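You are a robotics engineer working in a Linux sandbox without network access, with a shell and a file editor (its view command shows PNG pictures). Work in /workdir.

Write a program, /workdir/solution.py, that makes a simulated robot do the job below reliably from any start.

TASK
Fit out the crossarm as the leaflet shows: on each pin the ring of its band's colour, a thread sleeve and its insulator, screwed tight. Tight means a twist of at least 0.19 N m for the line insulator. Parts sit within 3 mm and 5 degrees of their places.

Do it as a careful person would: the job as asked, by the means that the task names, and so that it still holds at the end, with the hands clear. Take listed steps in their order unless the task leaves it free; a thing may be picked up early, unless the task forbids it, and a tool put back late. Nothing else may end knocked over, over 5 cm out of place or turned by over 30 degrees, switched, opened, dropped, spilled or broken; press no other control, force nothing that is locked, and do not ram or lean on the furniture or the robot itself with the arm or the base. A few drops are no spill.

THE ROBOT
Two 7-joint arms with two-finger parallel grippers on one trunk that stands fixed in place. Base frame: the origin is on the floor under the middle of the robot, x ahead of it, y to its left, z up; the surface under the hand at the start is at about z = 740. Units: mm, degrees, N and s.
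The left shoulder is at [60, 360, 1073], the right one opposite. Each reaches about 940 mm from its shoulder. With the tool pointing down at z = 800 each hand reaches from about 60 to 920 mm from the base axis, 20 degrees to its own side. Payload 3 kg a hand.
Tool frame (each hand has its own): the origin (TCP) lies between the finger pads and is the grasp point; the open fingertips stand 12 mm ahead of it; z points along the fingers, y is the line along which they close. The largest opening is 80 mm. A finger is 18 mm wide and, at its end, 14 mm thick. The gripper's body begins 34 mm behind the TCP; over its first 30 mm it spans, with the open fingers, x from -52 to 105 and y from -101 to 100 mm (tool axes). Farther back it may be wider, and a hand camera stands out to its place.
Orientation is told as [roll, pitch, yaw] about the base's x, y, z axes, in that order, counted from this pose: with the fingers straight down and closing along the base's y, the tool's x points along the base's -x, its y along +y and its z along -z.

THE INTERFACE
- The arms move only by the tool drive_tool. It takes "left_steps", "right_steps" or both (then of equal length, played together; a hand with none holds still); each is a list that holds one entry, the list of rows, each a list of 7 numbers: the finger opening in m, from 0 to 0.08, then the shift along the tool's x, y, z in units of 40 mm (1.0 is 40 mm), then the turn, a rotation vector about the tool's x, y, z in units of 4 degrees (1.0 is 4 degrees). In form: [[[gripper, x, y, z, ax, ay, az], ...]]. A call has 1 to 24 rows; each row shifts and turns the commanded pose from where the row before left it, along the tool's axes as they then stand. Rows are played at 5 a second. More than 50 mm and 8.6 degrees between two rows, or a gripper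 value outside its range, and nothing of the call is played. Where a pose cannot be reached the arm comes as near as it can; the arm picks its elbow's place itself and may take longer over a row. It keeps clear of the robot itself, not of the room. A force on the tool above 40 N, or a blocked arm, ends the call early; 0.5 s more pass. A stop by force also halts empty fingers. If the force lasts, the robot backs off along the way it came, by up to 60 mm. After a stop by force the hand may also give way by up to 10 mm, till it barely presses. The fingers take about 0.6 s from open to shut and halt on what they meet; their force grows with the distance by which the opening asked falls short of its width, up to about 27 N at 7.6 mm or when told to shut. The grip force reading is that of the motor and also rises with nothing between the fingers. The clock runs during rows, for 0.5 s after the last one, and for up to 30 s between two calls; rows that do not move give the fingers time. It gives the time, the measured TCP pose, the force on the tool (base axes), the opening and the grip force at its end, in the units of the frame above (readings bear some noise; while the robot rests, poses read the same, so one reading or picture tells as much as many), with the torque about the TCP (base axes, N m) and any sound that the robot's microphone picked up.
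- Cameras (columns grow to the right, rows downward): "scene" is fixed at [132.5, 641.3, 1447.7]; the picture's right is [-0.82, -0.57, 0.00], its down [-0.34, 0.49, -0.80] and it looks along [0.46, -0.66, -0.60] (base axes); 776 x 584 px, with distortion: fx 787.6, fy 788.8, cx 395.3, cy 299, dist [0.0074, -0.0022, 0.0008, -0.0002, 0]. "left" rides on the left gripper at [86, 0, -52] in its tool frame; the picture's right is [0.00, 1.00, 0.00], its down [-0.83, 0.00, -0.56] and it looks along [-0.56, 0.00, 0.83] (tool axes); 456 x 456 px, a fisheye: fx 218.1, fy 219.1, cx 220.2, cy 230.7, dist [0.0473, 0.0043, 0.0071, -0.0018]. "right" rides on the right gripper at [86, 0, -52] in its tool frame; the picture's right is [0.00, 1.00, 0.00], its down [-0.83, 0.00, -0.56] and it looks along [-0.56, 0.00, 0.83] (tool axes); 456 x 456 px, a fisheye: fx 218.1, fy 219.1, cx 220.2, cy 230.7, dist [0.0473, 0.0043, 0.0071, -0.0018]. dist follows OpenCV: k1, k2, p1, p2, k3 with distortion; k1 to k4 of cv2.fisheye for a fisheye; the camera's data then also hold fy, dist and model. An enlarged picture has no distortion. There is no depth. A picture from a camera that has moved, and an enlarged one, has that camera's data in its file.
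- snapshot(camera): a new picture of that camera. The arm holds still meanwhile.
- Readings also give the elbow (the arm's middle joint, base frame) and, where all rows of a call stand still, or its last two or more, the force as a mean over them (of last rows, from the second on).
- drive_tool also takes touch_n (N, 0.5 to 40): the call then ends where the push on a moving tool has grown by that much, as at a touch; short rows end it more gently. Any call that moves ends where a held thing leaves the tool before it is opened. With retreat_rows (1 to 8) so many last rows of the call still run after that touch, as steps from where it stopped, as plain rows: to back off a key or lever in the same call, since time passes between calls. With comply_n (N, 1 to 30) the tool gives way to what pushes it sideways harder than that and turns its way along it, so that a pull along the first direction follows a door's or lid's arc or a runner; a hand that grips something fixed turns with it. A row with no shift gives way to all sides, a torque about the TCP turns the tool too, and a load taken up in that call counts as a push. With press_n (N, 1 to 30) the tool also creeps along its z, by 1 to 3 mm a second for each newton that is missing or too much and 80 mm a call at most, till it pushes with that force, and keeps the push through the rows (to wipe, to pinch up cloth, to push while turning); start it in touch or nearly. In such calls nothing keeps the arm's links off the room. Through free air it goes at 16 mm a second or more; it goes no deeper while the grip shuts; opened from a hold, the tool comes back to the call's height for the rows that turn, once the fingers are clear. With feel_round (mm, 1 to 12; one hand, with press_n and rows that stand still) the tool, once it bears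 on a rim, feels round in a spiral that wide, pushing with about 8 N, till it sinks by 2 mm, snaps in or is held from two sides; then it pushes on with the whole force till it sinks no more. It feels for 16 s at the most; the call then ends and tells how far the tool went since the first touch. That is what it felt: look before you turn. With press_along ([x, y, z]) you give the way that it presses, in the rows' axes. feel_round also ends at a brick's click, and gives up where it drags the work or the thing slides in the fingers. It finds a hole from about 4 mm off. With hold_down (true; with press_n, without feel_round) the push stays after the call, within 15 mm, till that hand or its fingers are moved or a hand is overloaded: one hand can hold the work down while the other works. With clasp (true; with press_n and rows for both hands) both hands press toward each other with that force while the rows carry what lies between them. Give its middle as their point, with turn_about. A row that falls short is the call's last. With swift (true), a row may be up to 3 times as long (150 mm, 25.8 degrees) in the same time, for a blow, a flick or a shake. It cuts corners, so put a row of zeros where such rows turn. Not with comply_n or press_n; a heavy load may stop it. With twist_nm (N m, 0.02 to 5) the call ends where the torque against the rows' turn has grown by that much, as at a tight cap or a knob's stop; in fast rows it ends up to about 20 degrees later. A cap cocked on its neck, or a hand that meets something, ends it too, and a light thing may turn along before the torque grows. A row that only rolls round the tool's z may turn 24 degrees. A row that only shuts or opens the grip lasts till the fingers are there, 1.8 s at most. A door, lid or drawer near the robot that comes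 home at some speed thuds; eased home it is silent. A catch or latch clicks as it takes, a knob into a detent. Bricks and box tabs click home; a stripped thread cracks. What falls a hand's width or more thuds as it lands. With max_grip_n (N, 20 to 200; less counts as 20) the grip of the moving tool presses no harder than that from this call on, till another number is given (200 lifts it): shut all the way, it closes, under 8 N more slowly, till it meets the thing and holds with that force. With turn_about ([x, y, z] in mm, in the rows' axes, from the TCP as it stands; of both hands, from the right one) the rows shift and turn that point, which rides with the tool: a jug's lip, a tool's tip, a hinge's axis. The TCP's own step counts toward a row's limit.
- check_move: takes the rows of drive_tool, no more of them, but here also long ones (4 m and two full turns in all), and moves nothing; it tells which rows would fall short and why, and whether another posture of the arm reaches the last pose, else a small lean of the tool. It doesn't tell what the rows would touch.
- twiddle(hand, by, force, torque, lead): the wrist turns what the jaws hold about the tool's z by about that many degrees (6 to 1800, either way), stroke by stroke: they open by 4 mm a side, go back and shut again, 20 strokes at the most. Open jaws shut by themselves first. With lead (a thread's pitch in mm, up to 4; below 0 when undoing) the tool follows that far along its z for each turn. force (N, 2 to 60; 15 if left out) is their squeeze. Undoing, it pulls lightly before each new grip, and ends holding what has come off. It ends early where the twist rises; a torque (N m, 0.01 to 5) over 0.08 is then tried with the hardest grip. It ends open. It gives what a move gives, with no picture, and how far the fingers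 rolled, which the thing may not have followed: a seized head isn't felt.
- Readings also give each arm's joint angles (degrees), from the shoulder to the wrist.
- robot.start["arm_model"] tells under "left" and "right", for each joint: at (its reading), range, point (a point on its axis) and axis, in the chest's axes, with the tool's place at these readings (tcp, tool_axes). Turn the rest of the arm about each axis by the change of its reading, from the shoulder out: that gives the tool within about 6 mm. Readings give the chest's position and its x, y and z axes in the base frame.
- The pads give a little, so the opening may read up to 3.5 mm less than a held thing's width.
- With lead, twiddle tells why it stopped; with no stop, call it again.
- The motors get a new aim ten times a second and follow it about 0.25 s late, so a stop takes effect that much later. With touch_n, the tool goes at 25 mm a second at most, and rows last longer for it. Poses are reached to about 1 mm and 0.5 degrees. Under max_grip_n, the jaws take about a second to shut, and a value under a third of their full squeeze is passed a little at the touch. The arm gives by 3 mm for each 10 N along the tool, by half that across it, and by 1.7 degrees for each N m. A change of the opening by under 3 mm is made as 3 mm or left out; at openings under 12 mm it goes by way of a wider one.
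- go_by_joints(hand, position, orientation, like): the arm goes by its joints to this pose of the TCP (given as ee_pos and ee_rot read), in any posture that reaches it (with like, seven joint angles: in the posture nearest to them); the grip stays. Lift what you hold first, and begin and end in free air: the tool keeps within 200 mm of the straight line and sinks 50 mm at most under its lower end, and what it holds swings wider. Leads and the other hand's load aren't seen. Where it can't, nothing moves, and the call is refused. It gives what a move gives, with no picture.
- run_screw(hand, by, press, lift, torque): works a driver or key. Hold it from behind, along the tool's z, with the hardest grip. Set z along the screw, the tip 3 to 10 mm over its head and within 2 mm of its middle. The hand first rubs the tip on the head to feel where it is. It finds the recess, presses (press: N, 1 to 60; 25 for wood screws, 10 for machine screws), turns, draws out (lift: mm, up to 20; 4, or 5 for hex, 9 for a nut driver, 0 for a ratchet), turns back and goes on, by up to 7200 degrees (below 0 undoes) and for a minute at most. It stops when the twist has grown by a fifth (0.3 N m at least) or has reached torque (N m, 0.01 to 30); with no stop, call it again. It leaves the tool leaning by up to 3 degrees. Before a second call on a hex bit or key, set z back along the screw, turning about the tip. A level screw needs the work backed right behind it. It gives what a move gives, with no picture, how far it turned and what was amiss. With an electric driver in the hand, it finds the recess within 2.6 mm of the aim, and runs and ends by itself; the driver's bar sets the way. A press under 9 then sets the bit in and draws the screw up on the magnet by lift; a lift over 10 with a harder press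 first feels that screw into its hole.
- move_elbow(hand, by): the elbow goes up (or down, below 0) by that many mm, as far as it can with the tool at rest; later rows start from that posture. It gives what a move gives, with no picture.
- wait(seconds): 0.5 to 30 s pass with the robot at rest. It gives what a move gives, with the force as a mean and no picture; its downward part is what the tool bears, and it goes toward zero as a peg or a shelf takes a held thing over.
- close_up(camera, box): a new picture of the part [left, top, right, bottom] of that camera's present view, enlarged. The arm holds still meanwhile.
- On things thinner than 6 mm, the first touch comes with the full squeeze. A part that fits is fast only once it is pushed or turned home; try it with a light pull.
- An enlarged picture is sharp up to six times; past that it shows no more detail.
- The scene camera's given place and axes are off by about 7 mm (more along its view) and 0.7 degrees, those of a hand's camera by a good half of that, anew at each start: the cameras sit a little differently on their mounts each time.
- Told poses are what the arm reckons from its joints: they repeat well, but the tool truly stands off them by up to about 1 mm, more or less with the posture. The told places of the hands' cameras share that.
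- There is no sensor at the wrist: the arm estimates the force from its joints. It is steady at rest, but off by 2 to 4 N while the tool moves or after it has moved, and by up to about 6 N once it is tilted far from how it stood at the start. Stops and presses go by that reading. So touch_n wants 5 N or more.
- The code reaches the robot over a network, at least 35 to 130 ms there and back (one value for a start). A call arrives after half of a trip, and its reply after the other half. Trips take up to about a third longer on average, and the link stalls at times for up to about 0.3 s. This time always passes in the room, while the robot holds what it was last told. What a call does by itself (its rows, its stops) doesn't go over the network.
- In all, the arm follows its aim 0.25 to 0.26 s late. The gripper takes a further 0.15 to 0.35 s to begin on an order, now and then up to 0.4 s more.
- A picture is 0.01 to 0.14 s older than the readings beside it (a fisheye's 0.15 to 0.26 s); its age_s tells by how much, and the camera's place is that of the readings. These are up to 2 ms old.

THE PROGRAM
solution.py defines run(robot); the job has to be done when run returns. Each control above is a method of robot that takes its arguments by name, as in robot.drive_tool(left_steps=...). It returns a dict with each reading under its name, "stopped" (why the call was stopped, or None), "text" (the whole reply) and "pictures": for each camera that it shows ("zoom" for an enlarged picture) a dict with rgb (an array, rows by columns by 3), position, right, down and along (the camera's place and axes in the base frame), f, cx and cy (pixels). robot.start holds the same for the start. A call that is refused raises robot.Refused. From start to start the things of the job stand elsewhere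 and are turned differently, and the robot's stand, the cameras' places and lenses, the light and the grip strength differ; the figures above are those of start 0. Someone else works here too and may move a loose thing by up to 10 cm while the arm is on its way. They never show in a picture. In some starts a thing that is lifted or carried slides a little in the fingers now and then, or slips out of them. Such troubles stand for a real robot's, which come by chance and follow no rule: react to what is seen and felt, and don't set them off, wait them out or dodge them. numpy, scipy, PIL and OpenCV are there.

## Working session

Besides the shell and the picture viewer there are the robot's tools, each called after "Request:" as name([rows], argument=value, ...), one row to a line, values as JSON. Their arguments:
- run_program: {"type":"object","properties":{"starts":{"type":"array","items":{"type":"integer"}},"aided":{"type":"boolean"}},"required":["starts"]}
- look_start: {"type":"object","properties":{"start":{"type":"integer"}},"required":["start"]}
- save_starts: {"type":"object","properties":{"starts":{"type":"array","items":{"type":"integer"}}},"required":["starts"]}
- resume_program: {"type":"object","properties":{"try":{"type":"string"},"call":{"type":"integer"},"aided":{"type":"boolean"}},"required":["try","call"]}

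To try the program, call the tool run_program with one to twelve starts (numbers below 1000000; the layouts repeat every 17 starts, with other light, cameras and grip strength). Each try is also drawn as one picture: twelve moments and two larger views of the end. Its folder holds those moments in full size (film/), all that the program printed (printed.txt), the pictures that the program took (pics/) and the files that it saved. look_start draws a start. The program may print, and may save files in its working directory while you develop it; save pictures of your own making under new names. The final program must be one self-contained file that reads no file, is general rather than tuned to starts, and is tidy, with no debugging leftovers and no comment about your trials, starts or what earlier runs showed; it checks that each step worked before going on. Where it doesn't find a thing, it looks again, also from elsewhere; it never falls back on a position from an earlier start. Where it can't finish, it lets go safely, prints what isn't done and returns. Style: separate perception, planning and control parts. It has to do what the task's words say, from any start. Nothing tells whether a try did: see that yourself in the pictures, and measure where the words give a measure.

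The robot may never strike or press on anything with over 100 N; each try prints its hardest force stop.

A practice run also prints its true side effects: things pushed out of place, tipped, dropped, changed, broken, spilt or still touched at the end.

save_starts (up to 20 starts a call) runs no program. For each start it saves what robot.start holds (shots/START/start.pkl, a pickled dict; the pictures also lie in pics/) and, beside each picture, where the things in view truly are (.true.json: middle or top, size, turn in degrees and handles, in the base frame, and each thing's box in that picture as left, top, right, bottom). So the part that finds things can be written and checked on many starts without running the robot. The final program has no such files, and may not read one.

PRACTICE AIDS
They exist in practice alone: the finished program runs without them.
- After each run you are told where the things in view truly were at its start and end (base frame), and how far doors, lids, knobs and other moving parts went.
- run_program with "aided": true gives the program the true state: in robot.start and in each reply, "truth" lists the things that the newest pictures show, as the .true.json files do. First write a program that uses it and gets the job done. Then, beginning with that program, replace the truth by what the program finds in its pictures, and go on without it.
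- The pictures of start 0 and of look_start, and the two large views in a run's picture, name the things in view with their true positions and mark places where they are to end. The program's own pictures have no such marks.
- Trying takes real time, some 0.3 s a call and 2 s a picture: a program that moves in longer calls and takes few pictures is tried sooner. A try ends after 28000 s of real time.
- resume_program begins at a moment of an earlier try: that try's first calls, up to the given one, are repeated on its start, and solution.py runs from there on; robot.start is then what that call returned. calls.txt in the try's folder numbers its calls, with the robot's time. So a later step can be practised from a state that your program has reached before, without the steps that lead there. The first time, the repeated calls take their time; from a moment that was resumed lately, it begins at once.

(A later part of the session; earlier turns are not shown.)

```bash
cd /workdir/dev; cat src/d_plan.py
```

```text
# ============================================================================
# Planning
# ============================================================================

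SIDE = {"left": 1, "right": -1}
SHOULDER = {hand: np.array([60.0, 360.0 * side, 1073.0]) for hand, side in SIDE.items()}
WRIST_BEHIND, WRIST_ASIDE, WRIST_RADIUS = 207.0, 88.0, 62.0
WRIST_REACH, REACH_COSTS = (200, 290, 665, 700), (6, 0, 0, 2)
ROLL_MIDDLE, ROLL_HALF_RANGE = 45.0, 145.0

# The first height is preferred: a sleeve is best held below its top rim, which can catch on a pad.
GRIP_HEIGHTS = {"ring": (8,), "sleeve": (17.5, 30), "insulator": (67,)}
STRAIGHT_SIDE = {"ring": (4, 12), "sleeve": (4, 25), "insulator": (63, 70)}     # heights at which pads hold
PITCHES = (0, 10, -10, 20, -20, 30, -30, 40, 50)
RELEASE_Z = {"ring": PIN_STEP - 15, "sleeve": SEAT_Z["sleeve"], "insulator": SEAT_Z["insulator"] + THREAD_LENGTH}
ABOVE_PIN = PIN_TOP + 14
ABOVE_PARTS = TABLE_Z + HEIGHT["insulator"] + 12


def tool_pose(point, yaw, lean=np.zeros(3)):
    """The tool pointing down, turned by yaw, then leaned by a level rotation vector."""
    return Pose(np.array(point, float),
                Rotation.from_rotvec(lean, degrees=True).as_matrix() @ turn(UP, yaw) @ TOOL_DOWN)


def pitched(pose, degrees):
    """The tool swung about the line on which it closes; above 0 its camera rises."""
    return Pose(pose.origin, pose.axes @ turn([0, 1, 0], degrees))


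def middle_yaw(hand, point):
    """The yaw at which the wrist's last joint is in the middle of its range."""
    return bearing(point - SHOULDER[hand]) - SIDE[hand] * ROLL_MIDDLE


def lean_and_yaw(hand, pose):
    lean = shortest_turn(-UP, pose.axis)
    middle = middle_yaw(hand, pose.origin)
    yaw = middle + wrap(bearing(-lean.T @ pose.axes[:, 0]) - middle)
    return Rotation.from_matrix(lean).as_rotvec(degrees=True), yaw


def swing(hand, start, goal, roll=None):
    """Lean and yaw at both ends of a move, so that the wrist rolls the way round that its joint allows."""
    (lean0, yaw0), (lean1, yaw1) = lean_and_yaw(hand, start), lean_and_yaw(hand, goal)
    if roll is not None:
        by_joint = bearing(start.origin - SHOULDER[hand]) + SIDE[hand] * roll
        yaw0 = by_joint + wrap(yaw0 - by_joint)
    if abs(wrap(yaw1 - yaw0)) < 5:
        yaw1 = yaw0 + wrap(yaw1 - yaw0)
    return np.r_[lean0, yaw0], np.r_[lean1, yaw1]


def between(start, goal, angles, shares):
    """Poses at these shares of the way from start to goal; angles is their swing."""
    turns = [angles[0] + share * (angles[1] - angles[0]) for share in shares]
    return [tool_pose(start.origin + share * (goal.origin - start.origin), turned[3], turned[:3])
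            for share, turned in zip(shares, turns)]


def wrist_of(hand, pose):
    flange = pose.origin - WRIST_BEHIND * pose.axis
    inward = SHOULDER[hand] - flange
    return flange + WRIST_ASIDE * unit(inward - (inward @ pose.axis) * pose.axis)


def strain(hand, pose):
    """A cost that grows as a pose nears the arm's limits, and is infinite beyond them."""
    stretch = np.linalg.norm(wrist_of(hand, pose) - SHOULDER[hand])
    if not WRIST_REACH[0] < stretch < WRIST_REACH[-1]:
        return np.inf
    lean, yaw = lean_and_yaw(hand, pose)
    roll, lean = abs(yaw - middle_yaw(hand, pose.origin)) / ROLL_HALF_RANGE, np.linalg.norm(lean)
    if roll > 1 or lean > 100:
        return np.inf
    return roll ** 4 + roll / 4 + lean / 15 + (lean / 45) ** 2 + np.interp(stretch, WRIST_REACH, REACH_COSTS)


def box_surface(low, high, spacing):
    counts = np.ceil((np.array(high) - low) / spacing).astype(int) + 1
    points = np.stack(np.meshgrid(*map(np.linspace, low, high, counts)), -1).reshape(-1, 3)
    return points[np.any(np.isclose(points, low) | np.isclose(points, high), axis=1)]


@lru_cache(maxsize=None)
def hand_points(opening, spacing=8):
    return np.vstack([box_surface(*box, spacing) for box in BODY_BOXES + finger_boxes(opening)])


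WRIST_POINTS = lathe([(WRIST_RADIUS * np.cos(a), -WRIST_RADIUS * np.sin(a)) for a in np.linspace(0, 1.5, 9)], 30)


def arm_points(hand, pose, opening):
    """Points on the hand, the wrist and the end of the forearm."""
    wrist = wrist_of(hand, pose)
    joints = [wrist + along * unit(SHOULDER[hand] - wrist) for along in (0, 70, 140)]
    return np.vstack([pose.apply(hand_points(round(opening)))] + [WRIST_POINTS + joint for joint in joints])


class Terrain:
    """The top of all that is on the table, as a map of heights."""
    CORNER, CELL, CELLS = np.array([100.0, -800.0]), 1.25, np.array([800, 1280])
    MARGIN_COSTS = ((20, 0.0), (12.5, 0.7), (7.5, 2.0), (5, 4.0), (2.5, 10.0))

    def __init__(self, pieces):
        self.heights = np.full(self.CELLS, TABLE_Z, np.float32)
        for piece in sorted(pieces, key=lambda piece: piece[:, 2].max()):
            cv2.fillConvexPoly(self.heights, cv2.convexHull(self._cells(piece)[:, ::-1].copy()), float(piece[:, 2].max()))
        self._grown = {}

    def _cells(self, points):
        return np.clip(np.round((points[:, :2] - self.CORNER) / self.CELL), 0, self.CELLS - 1).astype(np.int32)

    def headroom(self, points, margin):
        """How far the points stay above everything that lies within the margin beside them."""
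        if margin not in self._grown:
            size = 2 * int(margin / self.CELL) + 1
            self._grown[margin] = cv2.dilate(self.heights, np.ones((size, size), np.uint8))
        return (points[:, 2] - self._grown[margin][tuple(self._cells(points).T)]).min()

    def tightness(self, points):
        """A cost that grows as the points come near to things, and is infinite where they touch."""
        return next((cost for margin, cost in self.MARGIN_COSTS if self.headroom(points, margin) > 3), np.inf)

    @cached_property
    def _distances(self):
        return cv2.distanceTransform((self.heights <= TABLE_Z).astype(np.uint8), cv2.DIST_L2, 5) * self.CELL

    def room(self, points):
        """How far the points stay from everything, as seen from above."""
        return self._distances[tuple(self._cells(points).T)].min()

    def open_spots(self, bar):
        """Places between the robot and the crossarm; those with most room and near the middle first."""
        spots = level_grid(np.arange(370, bar.origin[0] - 60, 10.0), np.arange(-400, 401, 10.0), TABLE_Z)
        score = np.minimum(self._distances[tuple(self._cells(spots.reshape(-1, 3)).T)], 150).reshape(spots.shape[:2])
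        score = (score > 55) * (score + 100 - 0.3 * np.abs(spots[..., 1]))
        found = []
        while len(found) < 8 and score.max() > 0:
            found.append(spots[np.unravel_index(score.argmax(), score.shape)])
            score[np.linalg.norm(spots - found[-1], axis=-1) < 70] = 0
        return found


def over(start, goal, height):
    """Up to a height, across, and down to the goal."""
    height = max(height, goal.origin[2])
    return ([start.at_height(height)] * bool(start.origin[2] < height - 3) + [goal.at_height(height)]
            + [goal] * bool(goal.origin[2] < height - 1))


def route(hand, start, goal, opening, terrain, held=None):
    """The poses through which the tool gets to a goal, over whatever is in the way. A held part may swing down."""
    height = goal.origin[2]
    for pose in between(start, goal, swing(hand, start, goal), np.linspace(0, 1, 25)):
        points = arm_points(hand, pose, opening)
        if held:
            hanging = np.vstack(SHAPE[held.kind]) + pose.origin - np.linalg.norm(held.pose.origin) * UP
            points = np.vstack([points, hanging, pose.apply(np.vstack(held.pieces()))])
        spare = min(terrain.headroom(points, 12.5) - 12, points[:, 2].min() - ABOVE_PARTS)
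        height = max(height, pose.origin[2] - spare)
    return over(start, goal, height)


@dataclass(eq=False)
class Move:
    """A way for one hand to take a part and to let it go: on a pin, or else on the table."""
    hand: str
    part: Part
    grip: Pose
    opening: float
    cost: float = 0.0
    release: Pose = None
    pin: Pin = None

    @cached_property
    def held(self):
        """The part in the tool's frame."""
        return replace(self.part, pose=self.grip.inverse() @ self.part.pose)

    @property
    def by_its_ends(self):
        return abs(self.held.pose.axis[1]) > 0.7

    @property
    def width(self):
        return (HEIGHT if self.by_its_ends else GRIP_WIDTH)[self.part.kind]

    @property
    def manner(self):
        """Moves of the same manner can let the part go in the same ways."""
        return self.hand, *np.round(self.held.pose.axis, 1), *np.round(self.held.middle)

    @property
    def target(self):
        """The part's pose where it is let go."""
        return self.release @ self.held.pose

    @property
    def above_part(self):
        return self.grip.at_height(max(ABOVE_PARTS + 20, self.grip.origin[2] + 40))

    @property
    def rise(self):
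        """How far above its target the part is brought before it is lowered."""
        return UP * (ABOVE_PIN - RELEASE_Z[self.part.kind] if self.pin else ABOVE_PARTS - TABLE_Z)

    def is_like(self, other):
        return (self.hand == other.hand and self.pin is other.pin
                and np.linalg.norm(self.part.middle - other.part.middle) < 10)

    def course(self, start, terrain):
        """All poses that the tool goes through."""
        return (route(self.hand, start, self.above_part, self.opening, terrain) + [self.grip]
                + route(self.hand, self.grip, self.release.shifted(self.rise), self.width, terrain, self.held)
                + [self.release])


class Drag(Move):
    """A way to draw a part along the table, with a fingertip on its top."""

    def course(self, start, terrain):
        return route(self.hand, start, self.above_part, self.opening, terrain) + [self.grip, self.release]


class Raising(Move):
    """A way to stand a heavy part up with its foot on the table, so that it cannot swing in the fingers."""

    @cached_property
    def arc(self):
        rim = self.part.pose.apply(lathe(PROFILE[self.part.kind][0][:1]))
        pivot, axis = rim[rim[:, 2].argmin()], self.part.pose.axis
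        poses = []
        for angle in np.linspace(0, angle_between(axis, UP), 7)[1:]:
            motion = Pose(pivot, turn(unit(np.cross(axis, UP)), angle)) @ Pose(-pivot)
            lowest = motion.apply(np.vstack(self.part.pieces()))[:, 2].min()
            poses.append((motion @ self.grip).shifted((TABLE_Z + 1.5 - lowest) * UP))
        return poses

    def course(self, start, terrain):
        return route(self.hand, start, self.above_part, self.opening, terrain) + [self.grip, *self.arc]


def by_cost(moves):
    return sorted((move for move in moves if move.cost < np.inf), key=lambda move: move.cost)


def touches_body(held):
    points = np.vstack(held.pieces())
    return any(np.all((points > np.subtract(low, 3)) & (points < np.add(high, 3)), axis=1).any()
               for low, high in BODY_BOXES)


def above_table(pose):
    """The tool raised, if need be, till its fingertips clear the table."""
    fingertips = pose.apply([(x, 0, FINGER_TIP) for x in (-9, 9)])[:, 2].min()
    return pose.shifted(UP * max(TABLE_Z + 3.5 - fingertips, 0))


def effort(move, pose, terrain):
    """The cost of lowering the hand to a pose from above."""
    if terrain.headroom(pose.apply(hand_points(round(move.opening), 30)), 2.5) <= 3:
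        return np.inf
    cost = max(strain(move.hand, pose), strain(move.hand, pose.shifted(110 * UP)))
    return cost if cost == np.inf else cost + terrain.tightness(arm_points(move.hand, pose, move.opening))


def opening_for(width):
    return max(width + 16, 1.45 * width)


def grips(part):
    """The usual grips on a part, as (the tool's pose, its opening, a cost)."""
    along, width = bearing(part.pose.axis), GRIP_WIDTH[part.kind]
    yaws = (along, along + 180) if part.lies else np.arange(0, 360, 15)
    places = [(height, yaw, width, 2 * rank) for rank, height in enumerate(GRIP_HEIGHTS[part.kind]) for yaw in yaws]
    if part.lies and part.kind != "insulator":
        places += [(HEIGHT[part.kind] / 2, along + side, HEIGHT[part.kind], 3) for side in (-90, 90)]
    for (height, yaw, width, cost), pitch in itertools.product(places, PITCHES):
        pose = pitched(tool_pose(part.pose.apply([0, 0, height]), yaw), pitch)
        yield above_table(pose.shifted(at_height(pose.axis, 0) * (0 if part.lies else -12))), opening_for(width), cost


def spread(count, *ranges):
    """So many sets of values, spread evenly over their ranges."""
    return qmc.scale(qmc.Halton(len(ranges), scramble=False).random(count), *zip(*ranges))


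def cramped_grips(part):
    """Grips for tight places: leaned any way, barely opened, and with the tips or the edges of the pads."""
    low, high = STRAIGHT_SIDE[part.kind]
    for lean, toward, height, across, deep in spread(3000, (0.1, 55), (-360, 360), (low, 2 * high - low), (-6, 6), (0, 12)):
        pointing = turn(heading(toward), lean) @ -UP
        closing = unit(np.cross(pointing, part.pose.axis)) * np.copysign(1, toward)
        pose = Pose(part.pose.apply(UP * min(height, high)), np.c_[np.cross(closing, pointing), closing, pointing])
        yield pose @ Pose(np.array([across, 0, -min(deep, 9)])), GRIP_WIDTH[part.kind] + 8, 4 + deep / 8


def grasps(part, terrain, hands=HANDS, cramped=True):
    """All ways to take a part from the table, the easiest first."""
    def feasible(options):
        moves = (Move(hand, part, *option) for option in options for hand in hands)
        moves = by_cost(replace(move, cost=move.cost + effort(move, move.grip, terrain)) for move in moves)
        return [move for move in moves if not touches_body(move.held)]

    found = feasible(grips(part))
    if cramped and (not found or found[0].cost > 10):
        found += feasible(cramped_grips(part))[:10]
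    return by_cost(found)


def grasp_on_pin(hand, pin, kind, height):
    """The way to take hold of a part whose foot is at this height on a pin: from straight above."""
    part = Part(pin.colour_for(kind), Pose(at_height(pin.place(hand), height)))
    grip = tool_pose(part.pose.apply(UP * GRIP_HEIGHTS[kind][0]), middle_yaw(hand, part.middle))
    return Move(hand, part, grip, opening_for(GRIP_WIDTH[kind]))


def ways_out(part, terrain):
    """The shifts by which a part can slide without rolling away, the most promising first."""
    def promise(shift):
        can_be_taken = bool(grasps(replace(part, pose=part.pose.shifted(shift)), terrain, cramped=False))
        return can_be_taken, min(terrain.room(outline + shift), 20) - shift[0] / 5 + np.linalg.norm(shift) / 25

    along = bearing(part.pose.axis)
    directions = along + np.array([0, -14, 14, 180, 166, 194]) if part.lies else range(0, 360, 30)
    outline = np.vstack(part.pieces()) * [1, 1, 0]
    now = terrain.room(outline)
    shifts = [length * heading(direction) for direction in directions for length in (25, 50)]
    shifts = [shift for shift in shifts
              if min(terrain.room(outline + share * shift) for share in (0.25, 0.5, 0.75, 1)) >= min(now, 2)]
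    return sorted(shifts, key=promise, reverse=True)


def drags(bench, part):
    """Ways to draw a part out of a tight place, the easiest first."""
    terrain, points = Terrain(bench.pieces(part)), np.vstack(part.pieces())
    top = points[points[:, 2] > points[:, 2].max() - 0.3].mean(0)
    touches = []
    for lean, toward, yaw, across, finger in spread(1200, (0, 20), (0, 360), (0, 360), (-5, 5), (-1.5, 1.5)):
        pose, opening = tool_pose(top, yaw, lean * heading(toward)), 80 * abs(round(finger))
        pose = pose @ Pose(np.array([across, 47 * round(finger), -FINGER_TIP]))
        moves = (Drag(hand, part, pose, opening, lean / 4 + abs(across) / 4 + opening / 20) for hand in HANDS)
        touches += [replace(move, cost=move.cost + effort(move, pose, terrain)) for move in moves]
    for shift in ways_out(part, terrain):
        found = by_cost(replace(move, release=move.grip.shifted(shift), cost=move.cost + max(
            effort(move, move.grip.shifted(share * shift), terrain) for share in (0.25, 0.5, 0.75, 1)))
            for move in by_cost(touches)[:60])
        if found:
            return found
    return []


def all_round(pose, point):
    """The pose turned about the upright through a point, in steps."""
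    return [Pose(point, turn(UP, yaw)) @ pose.shifted(-point) for yaw in range(0, 360, 15)]


def releases_on_pin(move, pin):
    if move.by_its_ends or move.hand not in pin.seen_by:
        return []
    foot = at_height(pin.place(move.hand), RELEASE_Z[move.part.kind])
    return [(pose, 0) for pose in all_round(Pose(foot) @ move.held.pose.inverse(), foot)]


def releases_on_table(move, spot):
    """The tool's poses at which its part stands or lies at a spot, or nearly so, each with a cost."""
    found = []
    for pitch in range(-40, 56, 5):
        pose = pitched(tool_pose(np.zeros(3), 0), pitch)
        part = replace(move.held, pose=pose @ move.held.pose)
        tilt = angle_between(part.pose.axis, UP)
        askew = min(abs(tilt - resting_tilt) for resting_tilt in RESTING_TILTS[part.kind])
        if askew < 12:
            lowest = at_height(part.middle, np.vstack(part.pieces())[:, 2].min())
            cost = askew / 3 + 3 * (tilt > 45) + 30 * (tilt > 135)
            found += [(turned, cost) for turned in all_round(above_table(pose.shifted(spot - lowest)), spot)]
    return found


def with_releases(moves, releases, terrain, pin=None):
    """The moves, each continued to the best few of the poses that releases(move) gives."""
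    best, found = {}, []
    for move in moves:
        if move.manner not in best:
            costs = [(cost + effort(move, pose, terrain), pose) for pose, cost in releases(move)]
            best[move.manner] = sorted(costs, key=lambda option: option[0])[:6]
        found += [replace(move, cost=move.cost + cost, release=pose, pin=pin) for cost, pose in best[move.manner]]
    return by_cost(found)


def settled(move):
    """The part as it comes to rest when a move lets it go on the table."""
    part = replace(move.part, pose=move.target)
    tilt = min(RESTING_TILTS[part.kind], key=lambda tilt: abs(tilt - angle_between(part.pose.axis, UP)))
    return replace(part, pose=resting(part.kind, part.middle, tilt, bearing(part.pose.axis)))


def raisings(bench, part):
    terrain, found = Terrain(bench.pieces(part)), []
    for grasp in grasps(part, terrain, cramped=False):
        move = Raising(grasp.hand, part, grasp.grip, grasp.opening)
        move.release = move.arc[-1]
        move.cost = grasp.cost + max(effort(move, pose, terrain) for pose in move.arc)
        if min(terrain.room(pose.apply(np.vstack(move.held.pieces()))) for pose in move.arc[1:]) > 4:
            found.append(move)
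    return by_cost(found)


def direct_moves(bench, part, pin):
    """Moves that take a part onto its pin, or that stand it up if it is an insulator that lies."""
    if part.lies and part.kind == "insulator":
        return raisings(bench, part)
    moves = grasps(part, Terrain(bench.pieces(part)), list(pin.seen_by))
    return with_releases(moves, lambda move: releases_on_pin(move, pin), Terrain(bench.pieces(part, pin)), pin)


def moves_aside(bench, part, pin=None):
    """Moves that take a part to an open spot; with a pin, such that it can go on toward that pin from there."""
    terrain = Terrain(bench.pieces(part))
    moves, rest = grasps(part, terrain), replace(bench, parts=[other for other in bench.parts if other is not part])
    for spot in Terrain(bench.pieces()).open_spots(bench.bar) if pin is None else terrain.open_spots(bench.bar):
        found, onward = with_releases(moves, lambda move: releases_on_table(move, spot), terrain), {}
        for move in found if pin else ():
            lie = tuple(np.round(move.target.axis * 3))
            if lie not in onward:
                onward[lie] = min((on.cost for on in direct_moves(rest, settled(move), pin)), default=np.inf)
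            move.cost += onward[lie]
        if by_cost(found):
            return by_cost(found)
    return []


def neighbours(bench, place, but):
    """The loose parts that the hand could meet while it works at a place, the nearest first."""
    apart = {part: np.linalg.norm((part.middle - place)[:2]) for part in bench.parts if part is not but}
    return sorted((part for part in apart if apart[part] < 190), key=apart.get)


def ease_of_taking(part, pieces):
    return min((move.cost for move in grasps(part, Terrain(pieces), cramped=False)), default=np.inf)


def hemmed_in_by(bench, pin, part):
    """A loose part that would be hard to take once this part is on the pin; or None."""
    later = replace(pin, mounted=pin.mounted + [part.kind]).pieces()
    for other in neighbours(bench, pin.place(), part):
        pieces = bench.pieces(part, other)
        if ease_of_taking(other, pieces + later) > max(ease_of_taking(other, pieces) + 3, 10):
            return other
    return None


def candidates(bench, pin, kind):
    """The loose parts that suit a pin. Like parts go to their pins in the order in which they stand."""
    colour, along = pin.colour_for(kind), bench.bar.axes[:, 0]
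    waiting = [other for other in bench.pins if other.colour_for(kind) == colour and kind not in other.done]
    parts = sorted((part for part in bench.parts if part.colour == colour), key=lambda part: part.middle @ along)
    if len(parts) == len(waiting):
        return np.roll(parts, -waiting.index(pin)).tolist()
    return sorted(parts, key=lambda part: np.linalg.norm(part.middle - pin.place()))


def plans(bench, part, pin):
    """Lists of moves that bring a part nearer to its pin, the most direct list first."""
    direct = direct_moves(bench, part, pin)
    in_the_way = hemmed_in_by(bench, pin, part) if direct else None
    if in_the_way:
        yield moves_aside(bench, in_the_way)
    yield [move for move in direct if move.cost < 18]
    yield by_cost(direct + moves_aside(bench, part, pin))
    yield moves_aside(bench, part)
    yield drags(bench, part)
    blockers = neighbours(bench, part.middle, part)
    for blocker in sorted(blockers, key=lambda other: ease_of_taking(part, bench.pieces(part, other)) == np.inf):
        yield moves_aside(bench, blocker)


def look_poses(hand, part, near, terrain):
    """Poses from which a hand sees a part well, those most like the pose near first.

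    A part that lies is best seen from the side of one of its ends.
    """
    top, found = at_height(part.middle, TABLE_Z + 130 + HEIGHT[part.kind] / 2), []
    for yaw, pitch in itertools.product(range(0, 360, 30), (0, 15, -15, 30)):
        pose = pitched(tool_pose(top - 60 * part.lies * heading(yaw), yaw), pitch)
        pose = pose.shifted(UP * max(12 - terrain.headroom(arm_points(hand, pose, 80), 12.5), 0))
        camera = pose.apply(CAMERA_IN_TOOL)
        rim = at_height(part.middle, TABLE_Z + 4) + lathe([(RADIUS[part.kind], 0)], 12)
        rays = rim[:, None] + np.linspace(0.05, 0.8, 40)[:, None] * (camera - rim)[:, None]
        blocked = np.mean([terrain.headroom(ray, 0) < 0 for ray in rays])
        sidelong = part.lies * ramp(abs(unit(camera - part.middle) @ part.pose.axis), 0.55, 0.2)
        unlike = np.degrees(Rotation.from_matrix(pose.axes @ near.axes.T).magnitude())
        found.append((strain(hand, pose) + 8 * blocked + 6 * sidelong + unlike / 90
                      + (pose.origin[2] - top[2]) / 60, pose))
    return [pose for cost, pose in sorted(found, key=lambda option: option[0]) if cost < np.inf]
```

```bash
cd /workdir/dev; cat src/e_control.py src/c_parts.py
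```

```text
# ============================================================================
# Control
# ============================================================================

class Trouble(Exception):
    """A step did not go as it should."""


class Link:
    """The connection to the robot, with its latest readings."""

    def __init__(self, robot):
        self.robot, self.readings = robot, robot.start

    def call(self, control, **arguments):
        try:
            reply = getattr(self.robot, control)(**arguments)
        except self.robot.Refused as refusal:
            raise Trouble(f"{control} was refused: {refusal}")
        if "left_ee_pos" in reply:
            self.readings = reply
        return reply


def shares_of_way(size, ease):
    """Shares from just after 0 to 1, at most 1 / size apart; with ease, they start and end slowly."""
    for count in itertools.count(max(1, int(np.ceil(size)))):
        steps = np.minimum(np.minimum(np.arange(count) + 1, count - np.arange(count)), 3 if ease else 1)
        if steps.max() * size <= 1.001 * steps.sum():
            return np.cumsum(steps) / steps.sum()


class Arm:
    """One arm with its gripper and camera."""
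    ROWS_PER_CALL, ROW_SHIFT, ROW_TURN = 24, 45.0, 8.0
    ROCKS = ((1, 24), (1, -24), (0, 10), (0, -10), (2, 30))     # the tool's axis and the angle about it

    def __init__(self, link, hand):
        self.link, self.hand = link, hand
        self.aim, self.aim_weight = self.pose, 3
        self.opening, self.shaken = 80.0, False
        picture = link.readings["pictures"][hand]
        first = View(picture, self.pose, self.width)
        self.lens, self.camera_in_tool = picture, self.pose.inverse() @ first.told
        self.mount, self.table_colour = np.zeros(6), first.table_colour

    # ---- readings

    def _read(self, name):
        return np.array(self.link.readings[f"{self.hand}_{name}"], float)

    @property
    def pose(self):
        return Pose(self._read("ee_pos"),
                    Rotation.from_euler("xyz", self._read("ee_rot"), degrees=True).as_matrix() @ TOOL_DOWN)

    @property
    def width(self):
        return float(self._read("grip_width"))

    @property
    def joints(self):
        return self._read("joint angles")

    @property
    def twisted(self):
        """Whether the elbow has wandered far from its usual place, or the arm has failed to follow."""
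        return self.shaken or abs(self.joints[2]) > 45

    @property
    def force(self):
        return self._read("contact_force")

    def holds(self, width):
        return self.opening == 0 and abs(self.width - width + 1) < 4

    # ---- pictures

    def wide_view(self):
        picture = self.link.call("snapshot", camera=self.hand)["pictures"][self.hand]
        view = View(picture, self.pose, self.width, self.mount)
        self.table_colour = view.table_colour
        return view

    def close_view(self, points, margin):
        """An enlarged picture that shows these points with so many mm around them."""
        camera = self.pose @ self.camera_in_tool
        now = dict(self.lens, position=camera.origin, **dict(zip(("right", "down", "along"), camera.axes.T)))
        wide = View(now, mount=self.mount, table_colour=self.table_colour)
        pixels = wide.project(points)
        low, high = pixels.min(0), pixels.max(0)
        half = (high - low).max() / 2 + margin * wide.pixels_per_mm(np.mean(points, 0))
        half = np.clip(half, wide.size[0] / 12, wide.size[0] / 3)
        middle = np.clip((low + high) / 2, half, wide.size - half)
        box = [int(edge) for edge in (*(middle - half), *(middle + half))]
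        picture = self.link.call("close_up", camera=self.hand, box=box)["pictures"]["zoom"]
        return View(picture, self.pose, self.width, self.mount, self.table_colour)

    # ---- motion

    def _way(self, goals, shift, turn_by, ease=False):
        """Poses from the aim through the goals, each within this shift and turn of the one before."""
        way, roll = [self.aim], self.joints[6]
        for goal in goals:
            angles = swing(self.hand, way[-1], goal, roll)
            change = angles[1] - angles[0]
            size = max(np.linalg.norm(goal.origin - way[-1].origin) / shift,
                       (abs(change[3]) + np.linalg.norm(change[:3])) / turn_by)
            way += between(way[-1], goal, angles, shares_of_way(size, ease))
            roll += SIDE[self.hand] * change[3]
        return way

    def _row(self, start, goal):
        step = start.inverse() @ goal
        return [float(value) for value in (self.opening / 1000, *step.origin / 40,
                                           *Rotation.from_matrix(step.axes).as_rotvec(degrees=True) / 4)]

    def drive(self, rows, **options):
        return self.link.call("drive_tool", **{f"{self.hand}_steps": [rows]}, **options)

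    def still_rows(self, count):
        return [self._row(self.aim, self.aim)] * count

    def lose_aim(self):
        """After a call that moved the commanded pose by itself, start from the measured one."""
        self.aim, self.aim_weight = self.pose, 1

    def _track_aim(self):
        """The commanded pose isn't told, so it is averaged from the poses reached in free air."""
        shift = self.pose.origin - self.aim.origin
        roll = Rotation.from_matrix(self.pose.axes @ self.aim.axes.T).as_rotvec()
        if np.linalg.norm(shift) > 2.5 or np.degrees(np.linalg.norm(roll)) > 1.2:
            return self.lose_aim()
        self.aim_weight = min(self.aim_weight + 1, 5)
        self.aim = Pose(self.aim.origin + shift / self.aim_weight,
                        Rotation.from_rotvec(roll / self.aim_weight).as_matrix() @ self.aim.axes)

    def _follow(self, way, **options):
        """Drive along poses that start at the aim. Returns why it was stopped, if it was."""
        for first in range(0, len(way) - 1, self.ROWS_PER_CALL):
            poses = way[first:first + self.ROWS_PER_CALL + 1]
            reply = self.drive([self._row(*pair) for pair in zip(poses, poses[1:])], **options)
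            if reply["stopped"]:
                self.lose_aim()
                return reply["stopped"]
            self.aim = poses[-1]
            if "out of reach" in reply["text"]:
                self._check_arrival()
        return None

    def move(self, *goals, step=ROW_SHIFT, touch=None):
        """Go through the goals on straight lines. With touch (N), tell whether it was met."""
        options = {} if touch is None else {"touch_n": touch}
        stopped = self._follow(self._way(goals, step, self.ROW_TURN, ease=touch is None), **options)
        if stopped and touch is not None and "force" in stopped:
            return True
        if stopped:
            raise Trouble(stopped.split(";")[0])
        if np.linalg.norm(self.pose.origin - self.aim.origin) > 4:
            self.drive(self.still_rows(3))
        self._check_arrival()
        self._track_aim()
        return False

    def _check_arrival(self):
        missed = np.linalg.norm(self.pose.origin - self.aim.origin)
        askew = np.degrees(Rotation.from_matrix(self.pose.axes @ self.aim.axes.T).magnitude())
        if missed > 8 or askew > 4:
            self.shaken = True
            self.lose_aim()
            raise Trouble(f"the {self.hand} arm fell short by {missed:.0f} mm and {askew:.0f} degrees")

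    def can_follow(self, goals):
        """Whether the arm would get through these poses."""
        way = self._way(goals, 400, 50)[:self.ROWS_PER_CALL + 1]
        rows = [self._row(*pair) for pair in zip(way, way[1:])]
        text = self.link.call("check_move", **{f"{self.hand}_steps": [rows]})["text"]
        DBG("check", len(rows), text[:230]) if "fall short" in text else None
        return "would fall short" not in text

    def settle(self, goal, within=0.45):
        """Nudge the tool till it is measured over the goal; friction holds it back a little."""
        for _ in range(4):
            miss = at_height(goal.origin - self.pose.origin, 0)
            if np.linalg.norm(miss) < within:
                return
            self.drive([self._row(self.aim, self.aim.shifted(0.7 * miss))] + self.still_rows(1))
            self.aim = self.aim.shifted(0.7 * miss)

    def straighten(self, position, posture):
        """Go by the joints to a place in free air, pointing down, in that posture."""
        self.link.call("go_by_joints", hand=self.hand, position=[float(value) for value in position],
                       orientation=[0, 0, 0], like=list(posture))
        self.shaken = False
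        self.lose_aim()

    def _press_down(self, rows, force, **options):
        self.drive(rows, press_n=force, press_along=[float(value) for value in -self.aim.axes[2]], **options)
        self.lose_aim()

    def feel_down(self, force):
        """From a touch on a rim, feel for the hole and push straight down till it sinks no more."""
        self._press_down(self.still_rows(4), force, feel_round=3.5)

    def wipe(self, shift, force):
        """Press down on what is just under the fingertips, and move sideways."""
        self._press_down(self.still_rows(7) + [self._row(self.aim, self.aim.shifted(shift / 12))] * 12, force)

    def twiddle(self, opening, degrees, torque):
        """Screw in what lies between the fingers. Tells whether the twist ended it."""
        self.set_opening(opening)
        reply = self.link.call("twiddle", hand=self.hand, by=degrees, torque=torque, lead=THREAD_PITCH)
        DBG("twiddle", [l for l in reply["text"].split("\n") if not l.startswith(("left", "right", "chest"))], self.pose.origin)
        self.lose_aim()
        self.opening = min(self.width, 80.0)
        return "twist" in reply["text"]

    def set_opening(self, opening):
        """Open to so many mm; 0 grips."""
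        if opening != self.opening:
            self.opening = float(opening)
            self._follow([self.aim] * 2)

    def release(self, opening):
        """Open from a grip. A part that clings to one pad pulls the hand aside; then the hand is rocked free."""
        gripping = self.pose
        self.set_opening(opening)
        for axis, degrees in self.ROCKS * 2:
            rocked = gripping @ Pose(np.zeros(3), turn(np.eye(3)[axis], degrees))
            if np.linalg.norm(self.pose.origin - gripping.origin) > 4 and rocked.axis[2] < max(gripping.axis[2], -0.9):
                DBG("clings", axis, degrees, self.pose.origin - gripping.origin)
                self._follow(self._way([rocked, gripping], self.ROW_SHIFT, 3))


def contrast(view, part, hidden):
    """How well a part's colour ends at its outline, and which share of that outline is visible."""
    points, normals = outline(view, part.pose, SHAPE[part.kind], 40)
    pixels, depth = view.project(part.pose.apply(points)), max(2.5 * view.pixels_per_mm(part.middle), 1.5)
    inner, outer = pixels - depth * normals, pixels + depth * normals
    visible = view.shows(inner, hidden) & view.shows(outer, hidden)
    if not visible.any():
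        return 0.0, 0.0
    looks = view.looks_like(part.colour)
    return (sample(looks, inner) - sample(looks, outer))[visible].mean(), visible.sum() / max(len(visible), 40)


def spot_part(view, colour, place, hidden):
    """The standing part near a place that fits a wide view best."""
    kind = KIND_OF[colour]
    part = Part(colour, resting(kind, place))
    points, normals = outline(view, part.pose, SHAPE[kind], 40)
    scale = view.pixels_per_mm(part.middle)
    shift = best_shift(view, view.project(part.pose.apply(points)), normals, colour,
                       (0.5 * RADIUS[kind] + 3) * scale, max(2.5 * scale, 1.5), hidden)
    part.pose = resting(kind, view.on_level(view.project(part.middle) + shift, part.middle[2]))
    sharp, visible = contrast(view, part, hidden)
    part.quality = sharp * min(visible / 0.8, 1) * np.interp(scale, (0.3, 0.6, 1.2), (0.5, 0.9, 1))
    return part


def note_parts(bench, view):
    """Bring the bench's list of loose parts up to date with a wide view."""
    hidden, cell = view.silhouette(bench.fixed_pieces(), grow=3), 3.0
    for kind in STEPS[::-1]:
        grid = level_grid(np.arange(200, 1000, cell), np.arange(-720, 720, cell), TABLE_Z + HEIGHT[kind] / 2)
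        pixels, size = view.project(grid), 2 * int(0.8 * RADIUS[kind] / cell) + 1
        usable = view.shows(pixels, hidden) & (np.linalg.norm(grid - view.camera.origin, axis=-1) < 620)
        covered = []
        for colour in (colour for colour in KIND_OF if KIND_OF[colour] == kind):
            seen = sample(view.looks_like(colour), pixels) * usable
            score = cv2.blur(seen, (size, size)) - cv2.blur(seen, (4 * size + 1, 4 * size + 1))
            found = [spot_part(view, colour, place, hidden) for place, _ in peaks(score, grid, 6, 0.25, size)]
            known = [part for part in bench.parts if part.colour == colour]
            for part in known:
                sharp, visible = contrast(view, part, hidden)
                if visible > 0.7 and view.pixels_per_mm(part.middle) > 0.5:
                    part.quality = min(part.quality, sharp + 0.1)
            kept = []
            for part in sorted(found + known, key=lambda part: -part.quality):
                if part.quality > 0.2 and all(np.linalg.norm(part.middle - other.middle) > 1.7 * RADIUS[kind]
                                              for other in kept):
                    kept.append(part)
            kept = kept[:bench.still_loose(colour)]
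            bench.parts = [part for part in bench.parts if part not in known] + kept
            covered += [piece for part in kept for piece in part.pieces()]
        if kind == "insulator":
            hidden = hidden | view.silhouette(covered, grow=1)


def fit_part(looks, colour, placed, spread, search):
    """Fit a part to close views, given as (view, hidden). placed(unknowns) is its pose."""
    shape, unknowns = SHAPE[KIND_OF[colour]], np.zeros(len(spread))

    def misses(unknowns):
        pose = placed(unknowns)
        return np.concatenate([edges.misses(pose) for edges in traced])

    for reach, shift, slack in ((3, search, 1.0), (3, 0, 0.6), (1.5, 0, 0.4)):
        pose = placed(unknowns)
        traced = [trace(view, pose, *outline(view, pose, shape), reach, colour, hidden, shift) for view, hidden in looks]
        unknowns = fit(misses, np.array(spread, float), unknowns, slack)
    tolerance = 0.5 + RADIUS[KIND_OF[colour]] / 60
    agree = (np.abs(misses(unknowns)) < tolerance).sum() / max(sum(edges.sought for edges in traced), 35 * len(looks))
    return Part(colour, placed(unknowns), agree)


def is_reversed(views, sleeve):
    """Whether a sleeve's open end is where its flat top is taken to be: the bore is shaded unevenly."""
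    def facing(view):
        return unit(view.camera.origin - sleeve.middle) @ sleeve.pose.axis

    view = max(views, key=lambda view: abs(facing(view)))
    sees_top = facing(view) > 0
    disc = lathe([(radius, HEIGHT["sleeve"] * sees_top) for radius in (2, 4, 6)], 24)
    shade = np.log(sample(view.smooth, view.project(sleeve.pose.apply(disc)))[:, 0] + 6)
    slope = np.c_[disc[:, :2], np.ones(len(disc))]
    uneven = shade - slope @ np.linalg.lstsq(slope, shade, rcond=None)[0]
    DBG("bore", facing(view), round(float(shade.std() * 100), 1), round(float(uneven.std() * 100), 1))
    return (shade.std() > 0.065 and uneven.std() > 0.015) == sees_top


def fit_resting(looks, part, tilts):
    """The pose on the table, among those with these tilts, that fits close views of a part best."""
    fits = []
    for tilt in tilts:
        for direction in range(0, 360, 30) if tilt % 180 else [0]:
            fits.append(fit_part(looks, part.colour, lambda change: resting(
                part.kind, part.middle + at_height(change, 0), tilt, direction + change[2]),
                (15, 15, 20), search=0.5 * RADIUS[part.kind] + 6))
    return max(fits, key=lambda fitted: fitted.quality)


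def support(view, colour, pixels, normals, scale):
    """How clearly a part of this colour ends at an outline, for each of an array of outlines."""
    gap = max(0.6 * scale, 1.5) * normals
    inner, outer = sample(view.smooth, pixels - gap), sample(view.smooth, pixels + gap)
    step = np.linalg.norm(inner - outer, axis=-1) / (np.linalg.norm(inner + outer, axis=-1) / 2 + 25)
    within, beyond = (sample(view.looks_like(colour), pixels + way * gap) for way in (-5, 2.5))
    visible = view.shows(pixels - 2 * gap) & view.shows(pixels + 2 * gap)
    clear = ramp(step, 0.03, 0.15) * (1 - 0.8 * beyond) * (0.5 + 0.5 * within)
    return (clear * visible).sum(-1) / (visible.sum(-1) + 8)


def best_match(view, colour, pose, shifts, doubt=0.0):
    """The part in this pose, moved by the shift that the view supports most once its doubt is taken off."""
    points, normals = outline(view, pose, SHAPE[KIND_OF[colour]], 50)
    pixels = view.project(pose.apply(points) + shifts[:, None])
    score = support(view, colour, pixels, normals, view.pixels_per_mm(Part(colour, pose).middle)) - doubt
    return Part(colour, pose.shifted(shifts[score.argmax()]), score.max())


def fit_held(view, held):
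    """A held part in the tool's frame; the same one unless it has clearly slid or swung between the pads."""
    closing = view.tool.axes[:, 1]
    slides = np.array(list(itertools.product(np.arange(-3, 16.0), np.arange(-12, 13.0), (-0.7, 0, 0.7))))
    shifts = slides @ [-UP, np.cross(UP, closing), closing]
    matches = []
    for swing in range(-30, 31, 3):
        change = np.sqrt((slides[:, 0] / 6) ** 2 + (slides[:, 1] / 3) ** 2 + (swing / 8) ** 2)
        pose = view.tool @ Pose(np.zeros(3), turn([0, 1, 0], swing)) @ held.pose
        matches.append(best_match(view, held.colour, pose, shifts, doubt=0.3 * change / (change + 2)))
    best = max(matches, key=lambda match: match.quality)
    unmoved = best_match(view, held.colour, view.tool @ held.pose, shifts[np.linalg.norm(shifts, axis=1) < 1.7])
    DBG("fit held", best.quality, unmoved.quality)
    if best.quality < max(unmoved.quality + 0.04, 0.25):
        return held
    return replace(best, pose=view.tool.inverse() @ best.pose)


def ring_height(view, colour, place):
    """How high the foot of a ring on a pin is, from the near rim of its hole; or None."""
    toward = bearing(view.camera.origin - place)
    rim = np.array([heading(toward + angle) for angle in np.linspace(-45, 45, 15)]) * RING_HOLE + 15 * UP
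    heights = np.arange(BAR_TOP - 30, PIN_TOP - 16, 0.5)
    points = rim + np.array([at_height(place, z) for z in heights])[:, None]
    steel, ring = ([sample(view.chroma, view.project(points + way * dz * UP)) for dz in (1.5, 4, 7, 10)]
                   for way in (1, -1))
    step = (np.mean(ring, 0) - np.max(steel, 0)).mean(1) * view.share(colour, points - 5 * UP)[0]
    height = heights[step.argmax()] if step.max() > 0.12 else 0
    DBG("ring step", step.max(), height)
    return height if height > BAR_TOP - 4 else None


def height_on_pin(view, colour, place):
    """How high the foot of a part on a pin is; None if the view shows no such part there."""
    kind, play = KIND_OF[colour], (-1.2, -0.6, 0, 0.6, 1.2)
    if kind == "ring":
        return ring_height(view, colour, place)
    matches = []
    for z in np.arange(SEAT_Z[kind] - 4, PIN_TOP + 4, 8):
        shifts = np.array(list(itertools.product(play, play, np.arange(-4, 4, 0.5))))
        matches.append(best_match(view, colour, Pose(at_height(place, z)), shifts,
                                  doubt=0.03 * np.linalg.norm(shifts[:, :2], axis=1)))
    best = max(matches, key=lambda match: match.quality)
    DBG("on pin q", best.quality)
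    return best.pose.origin[2] if best.quality > 0.38 else None
```

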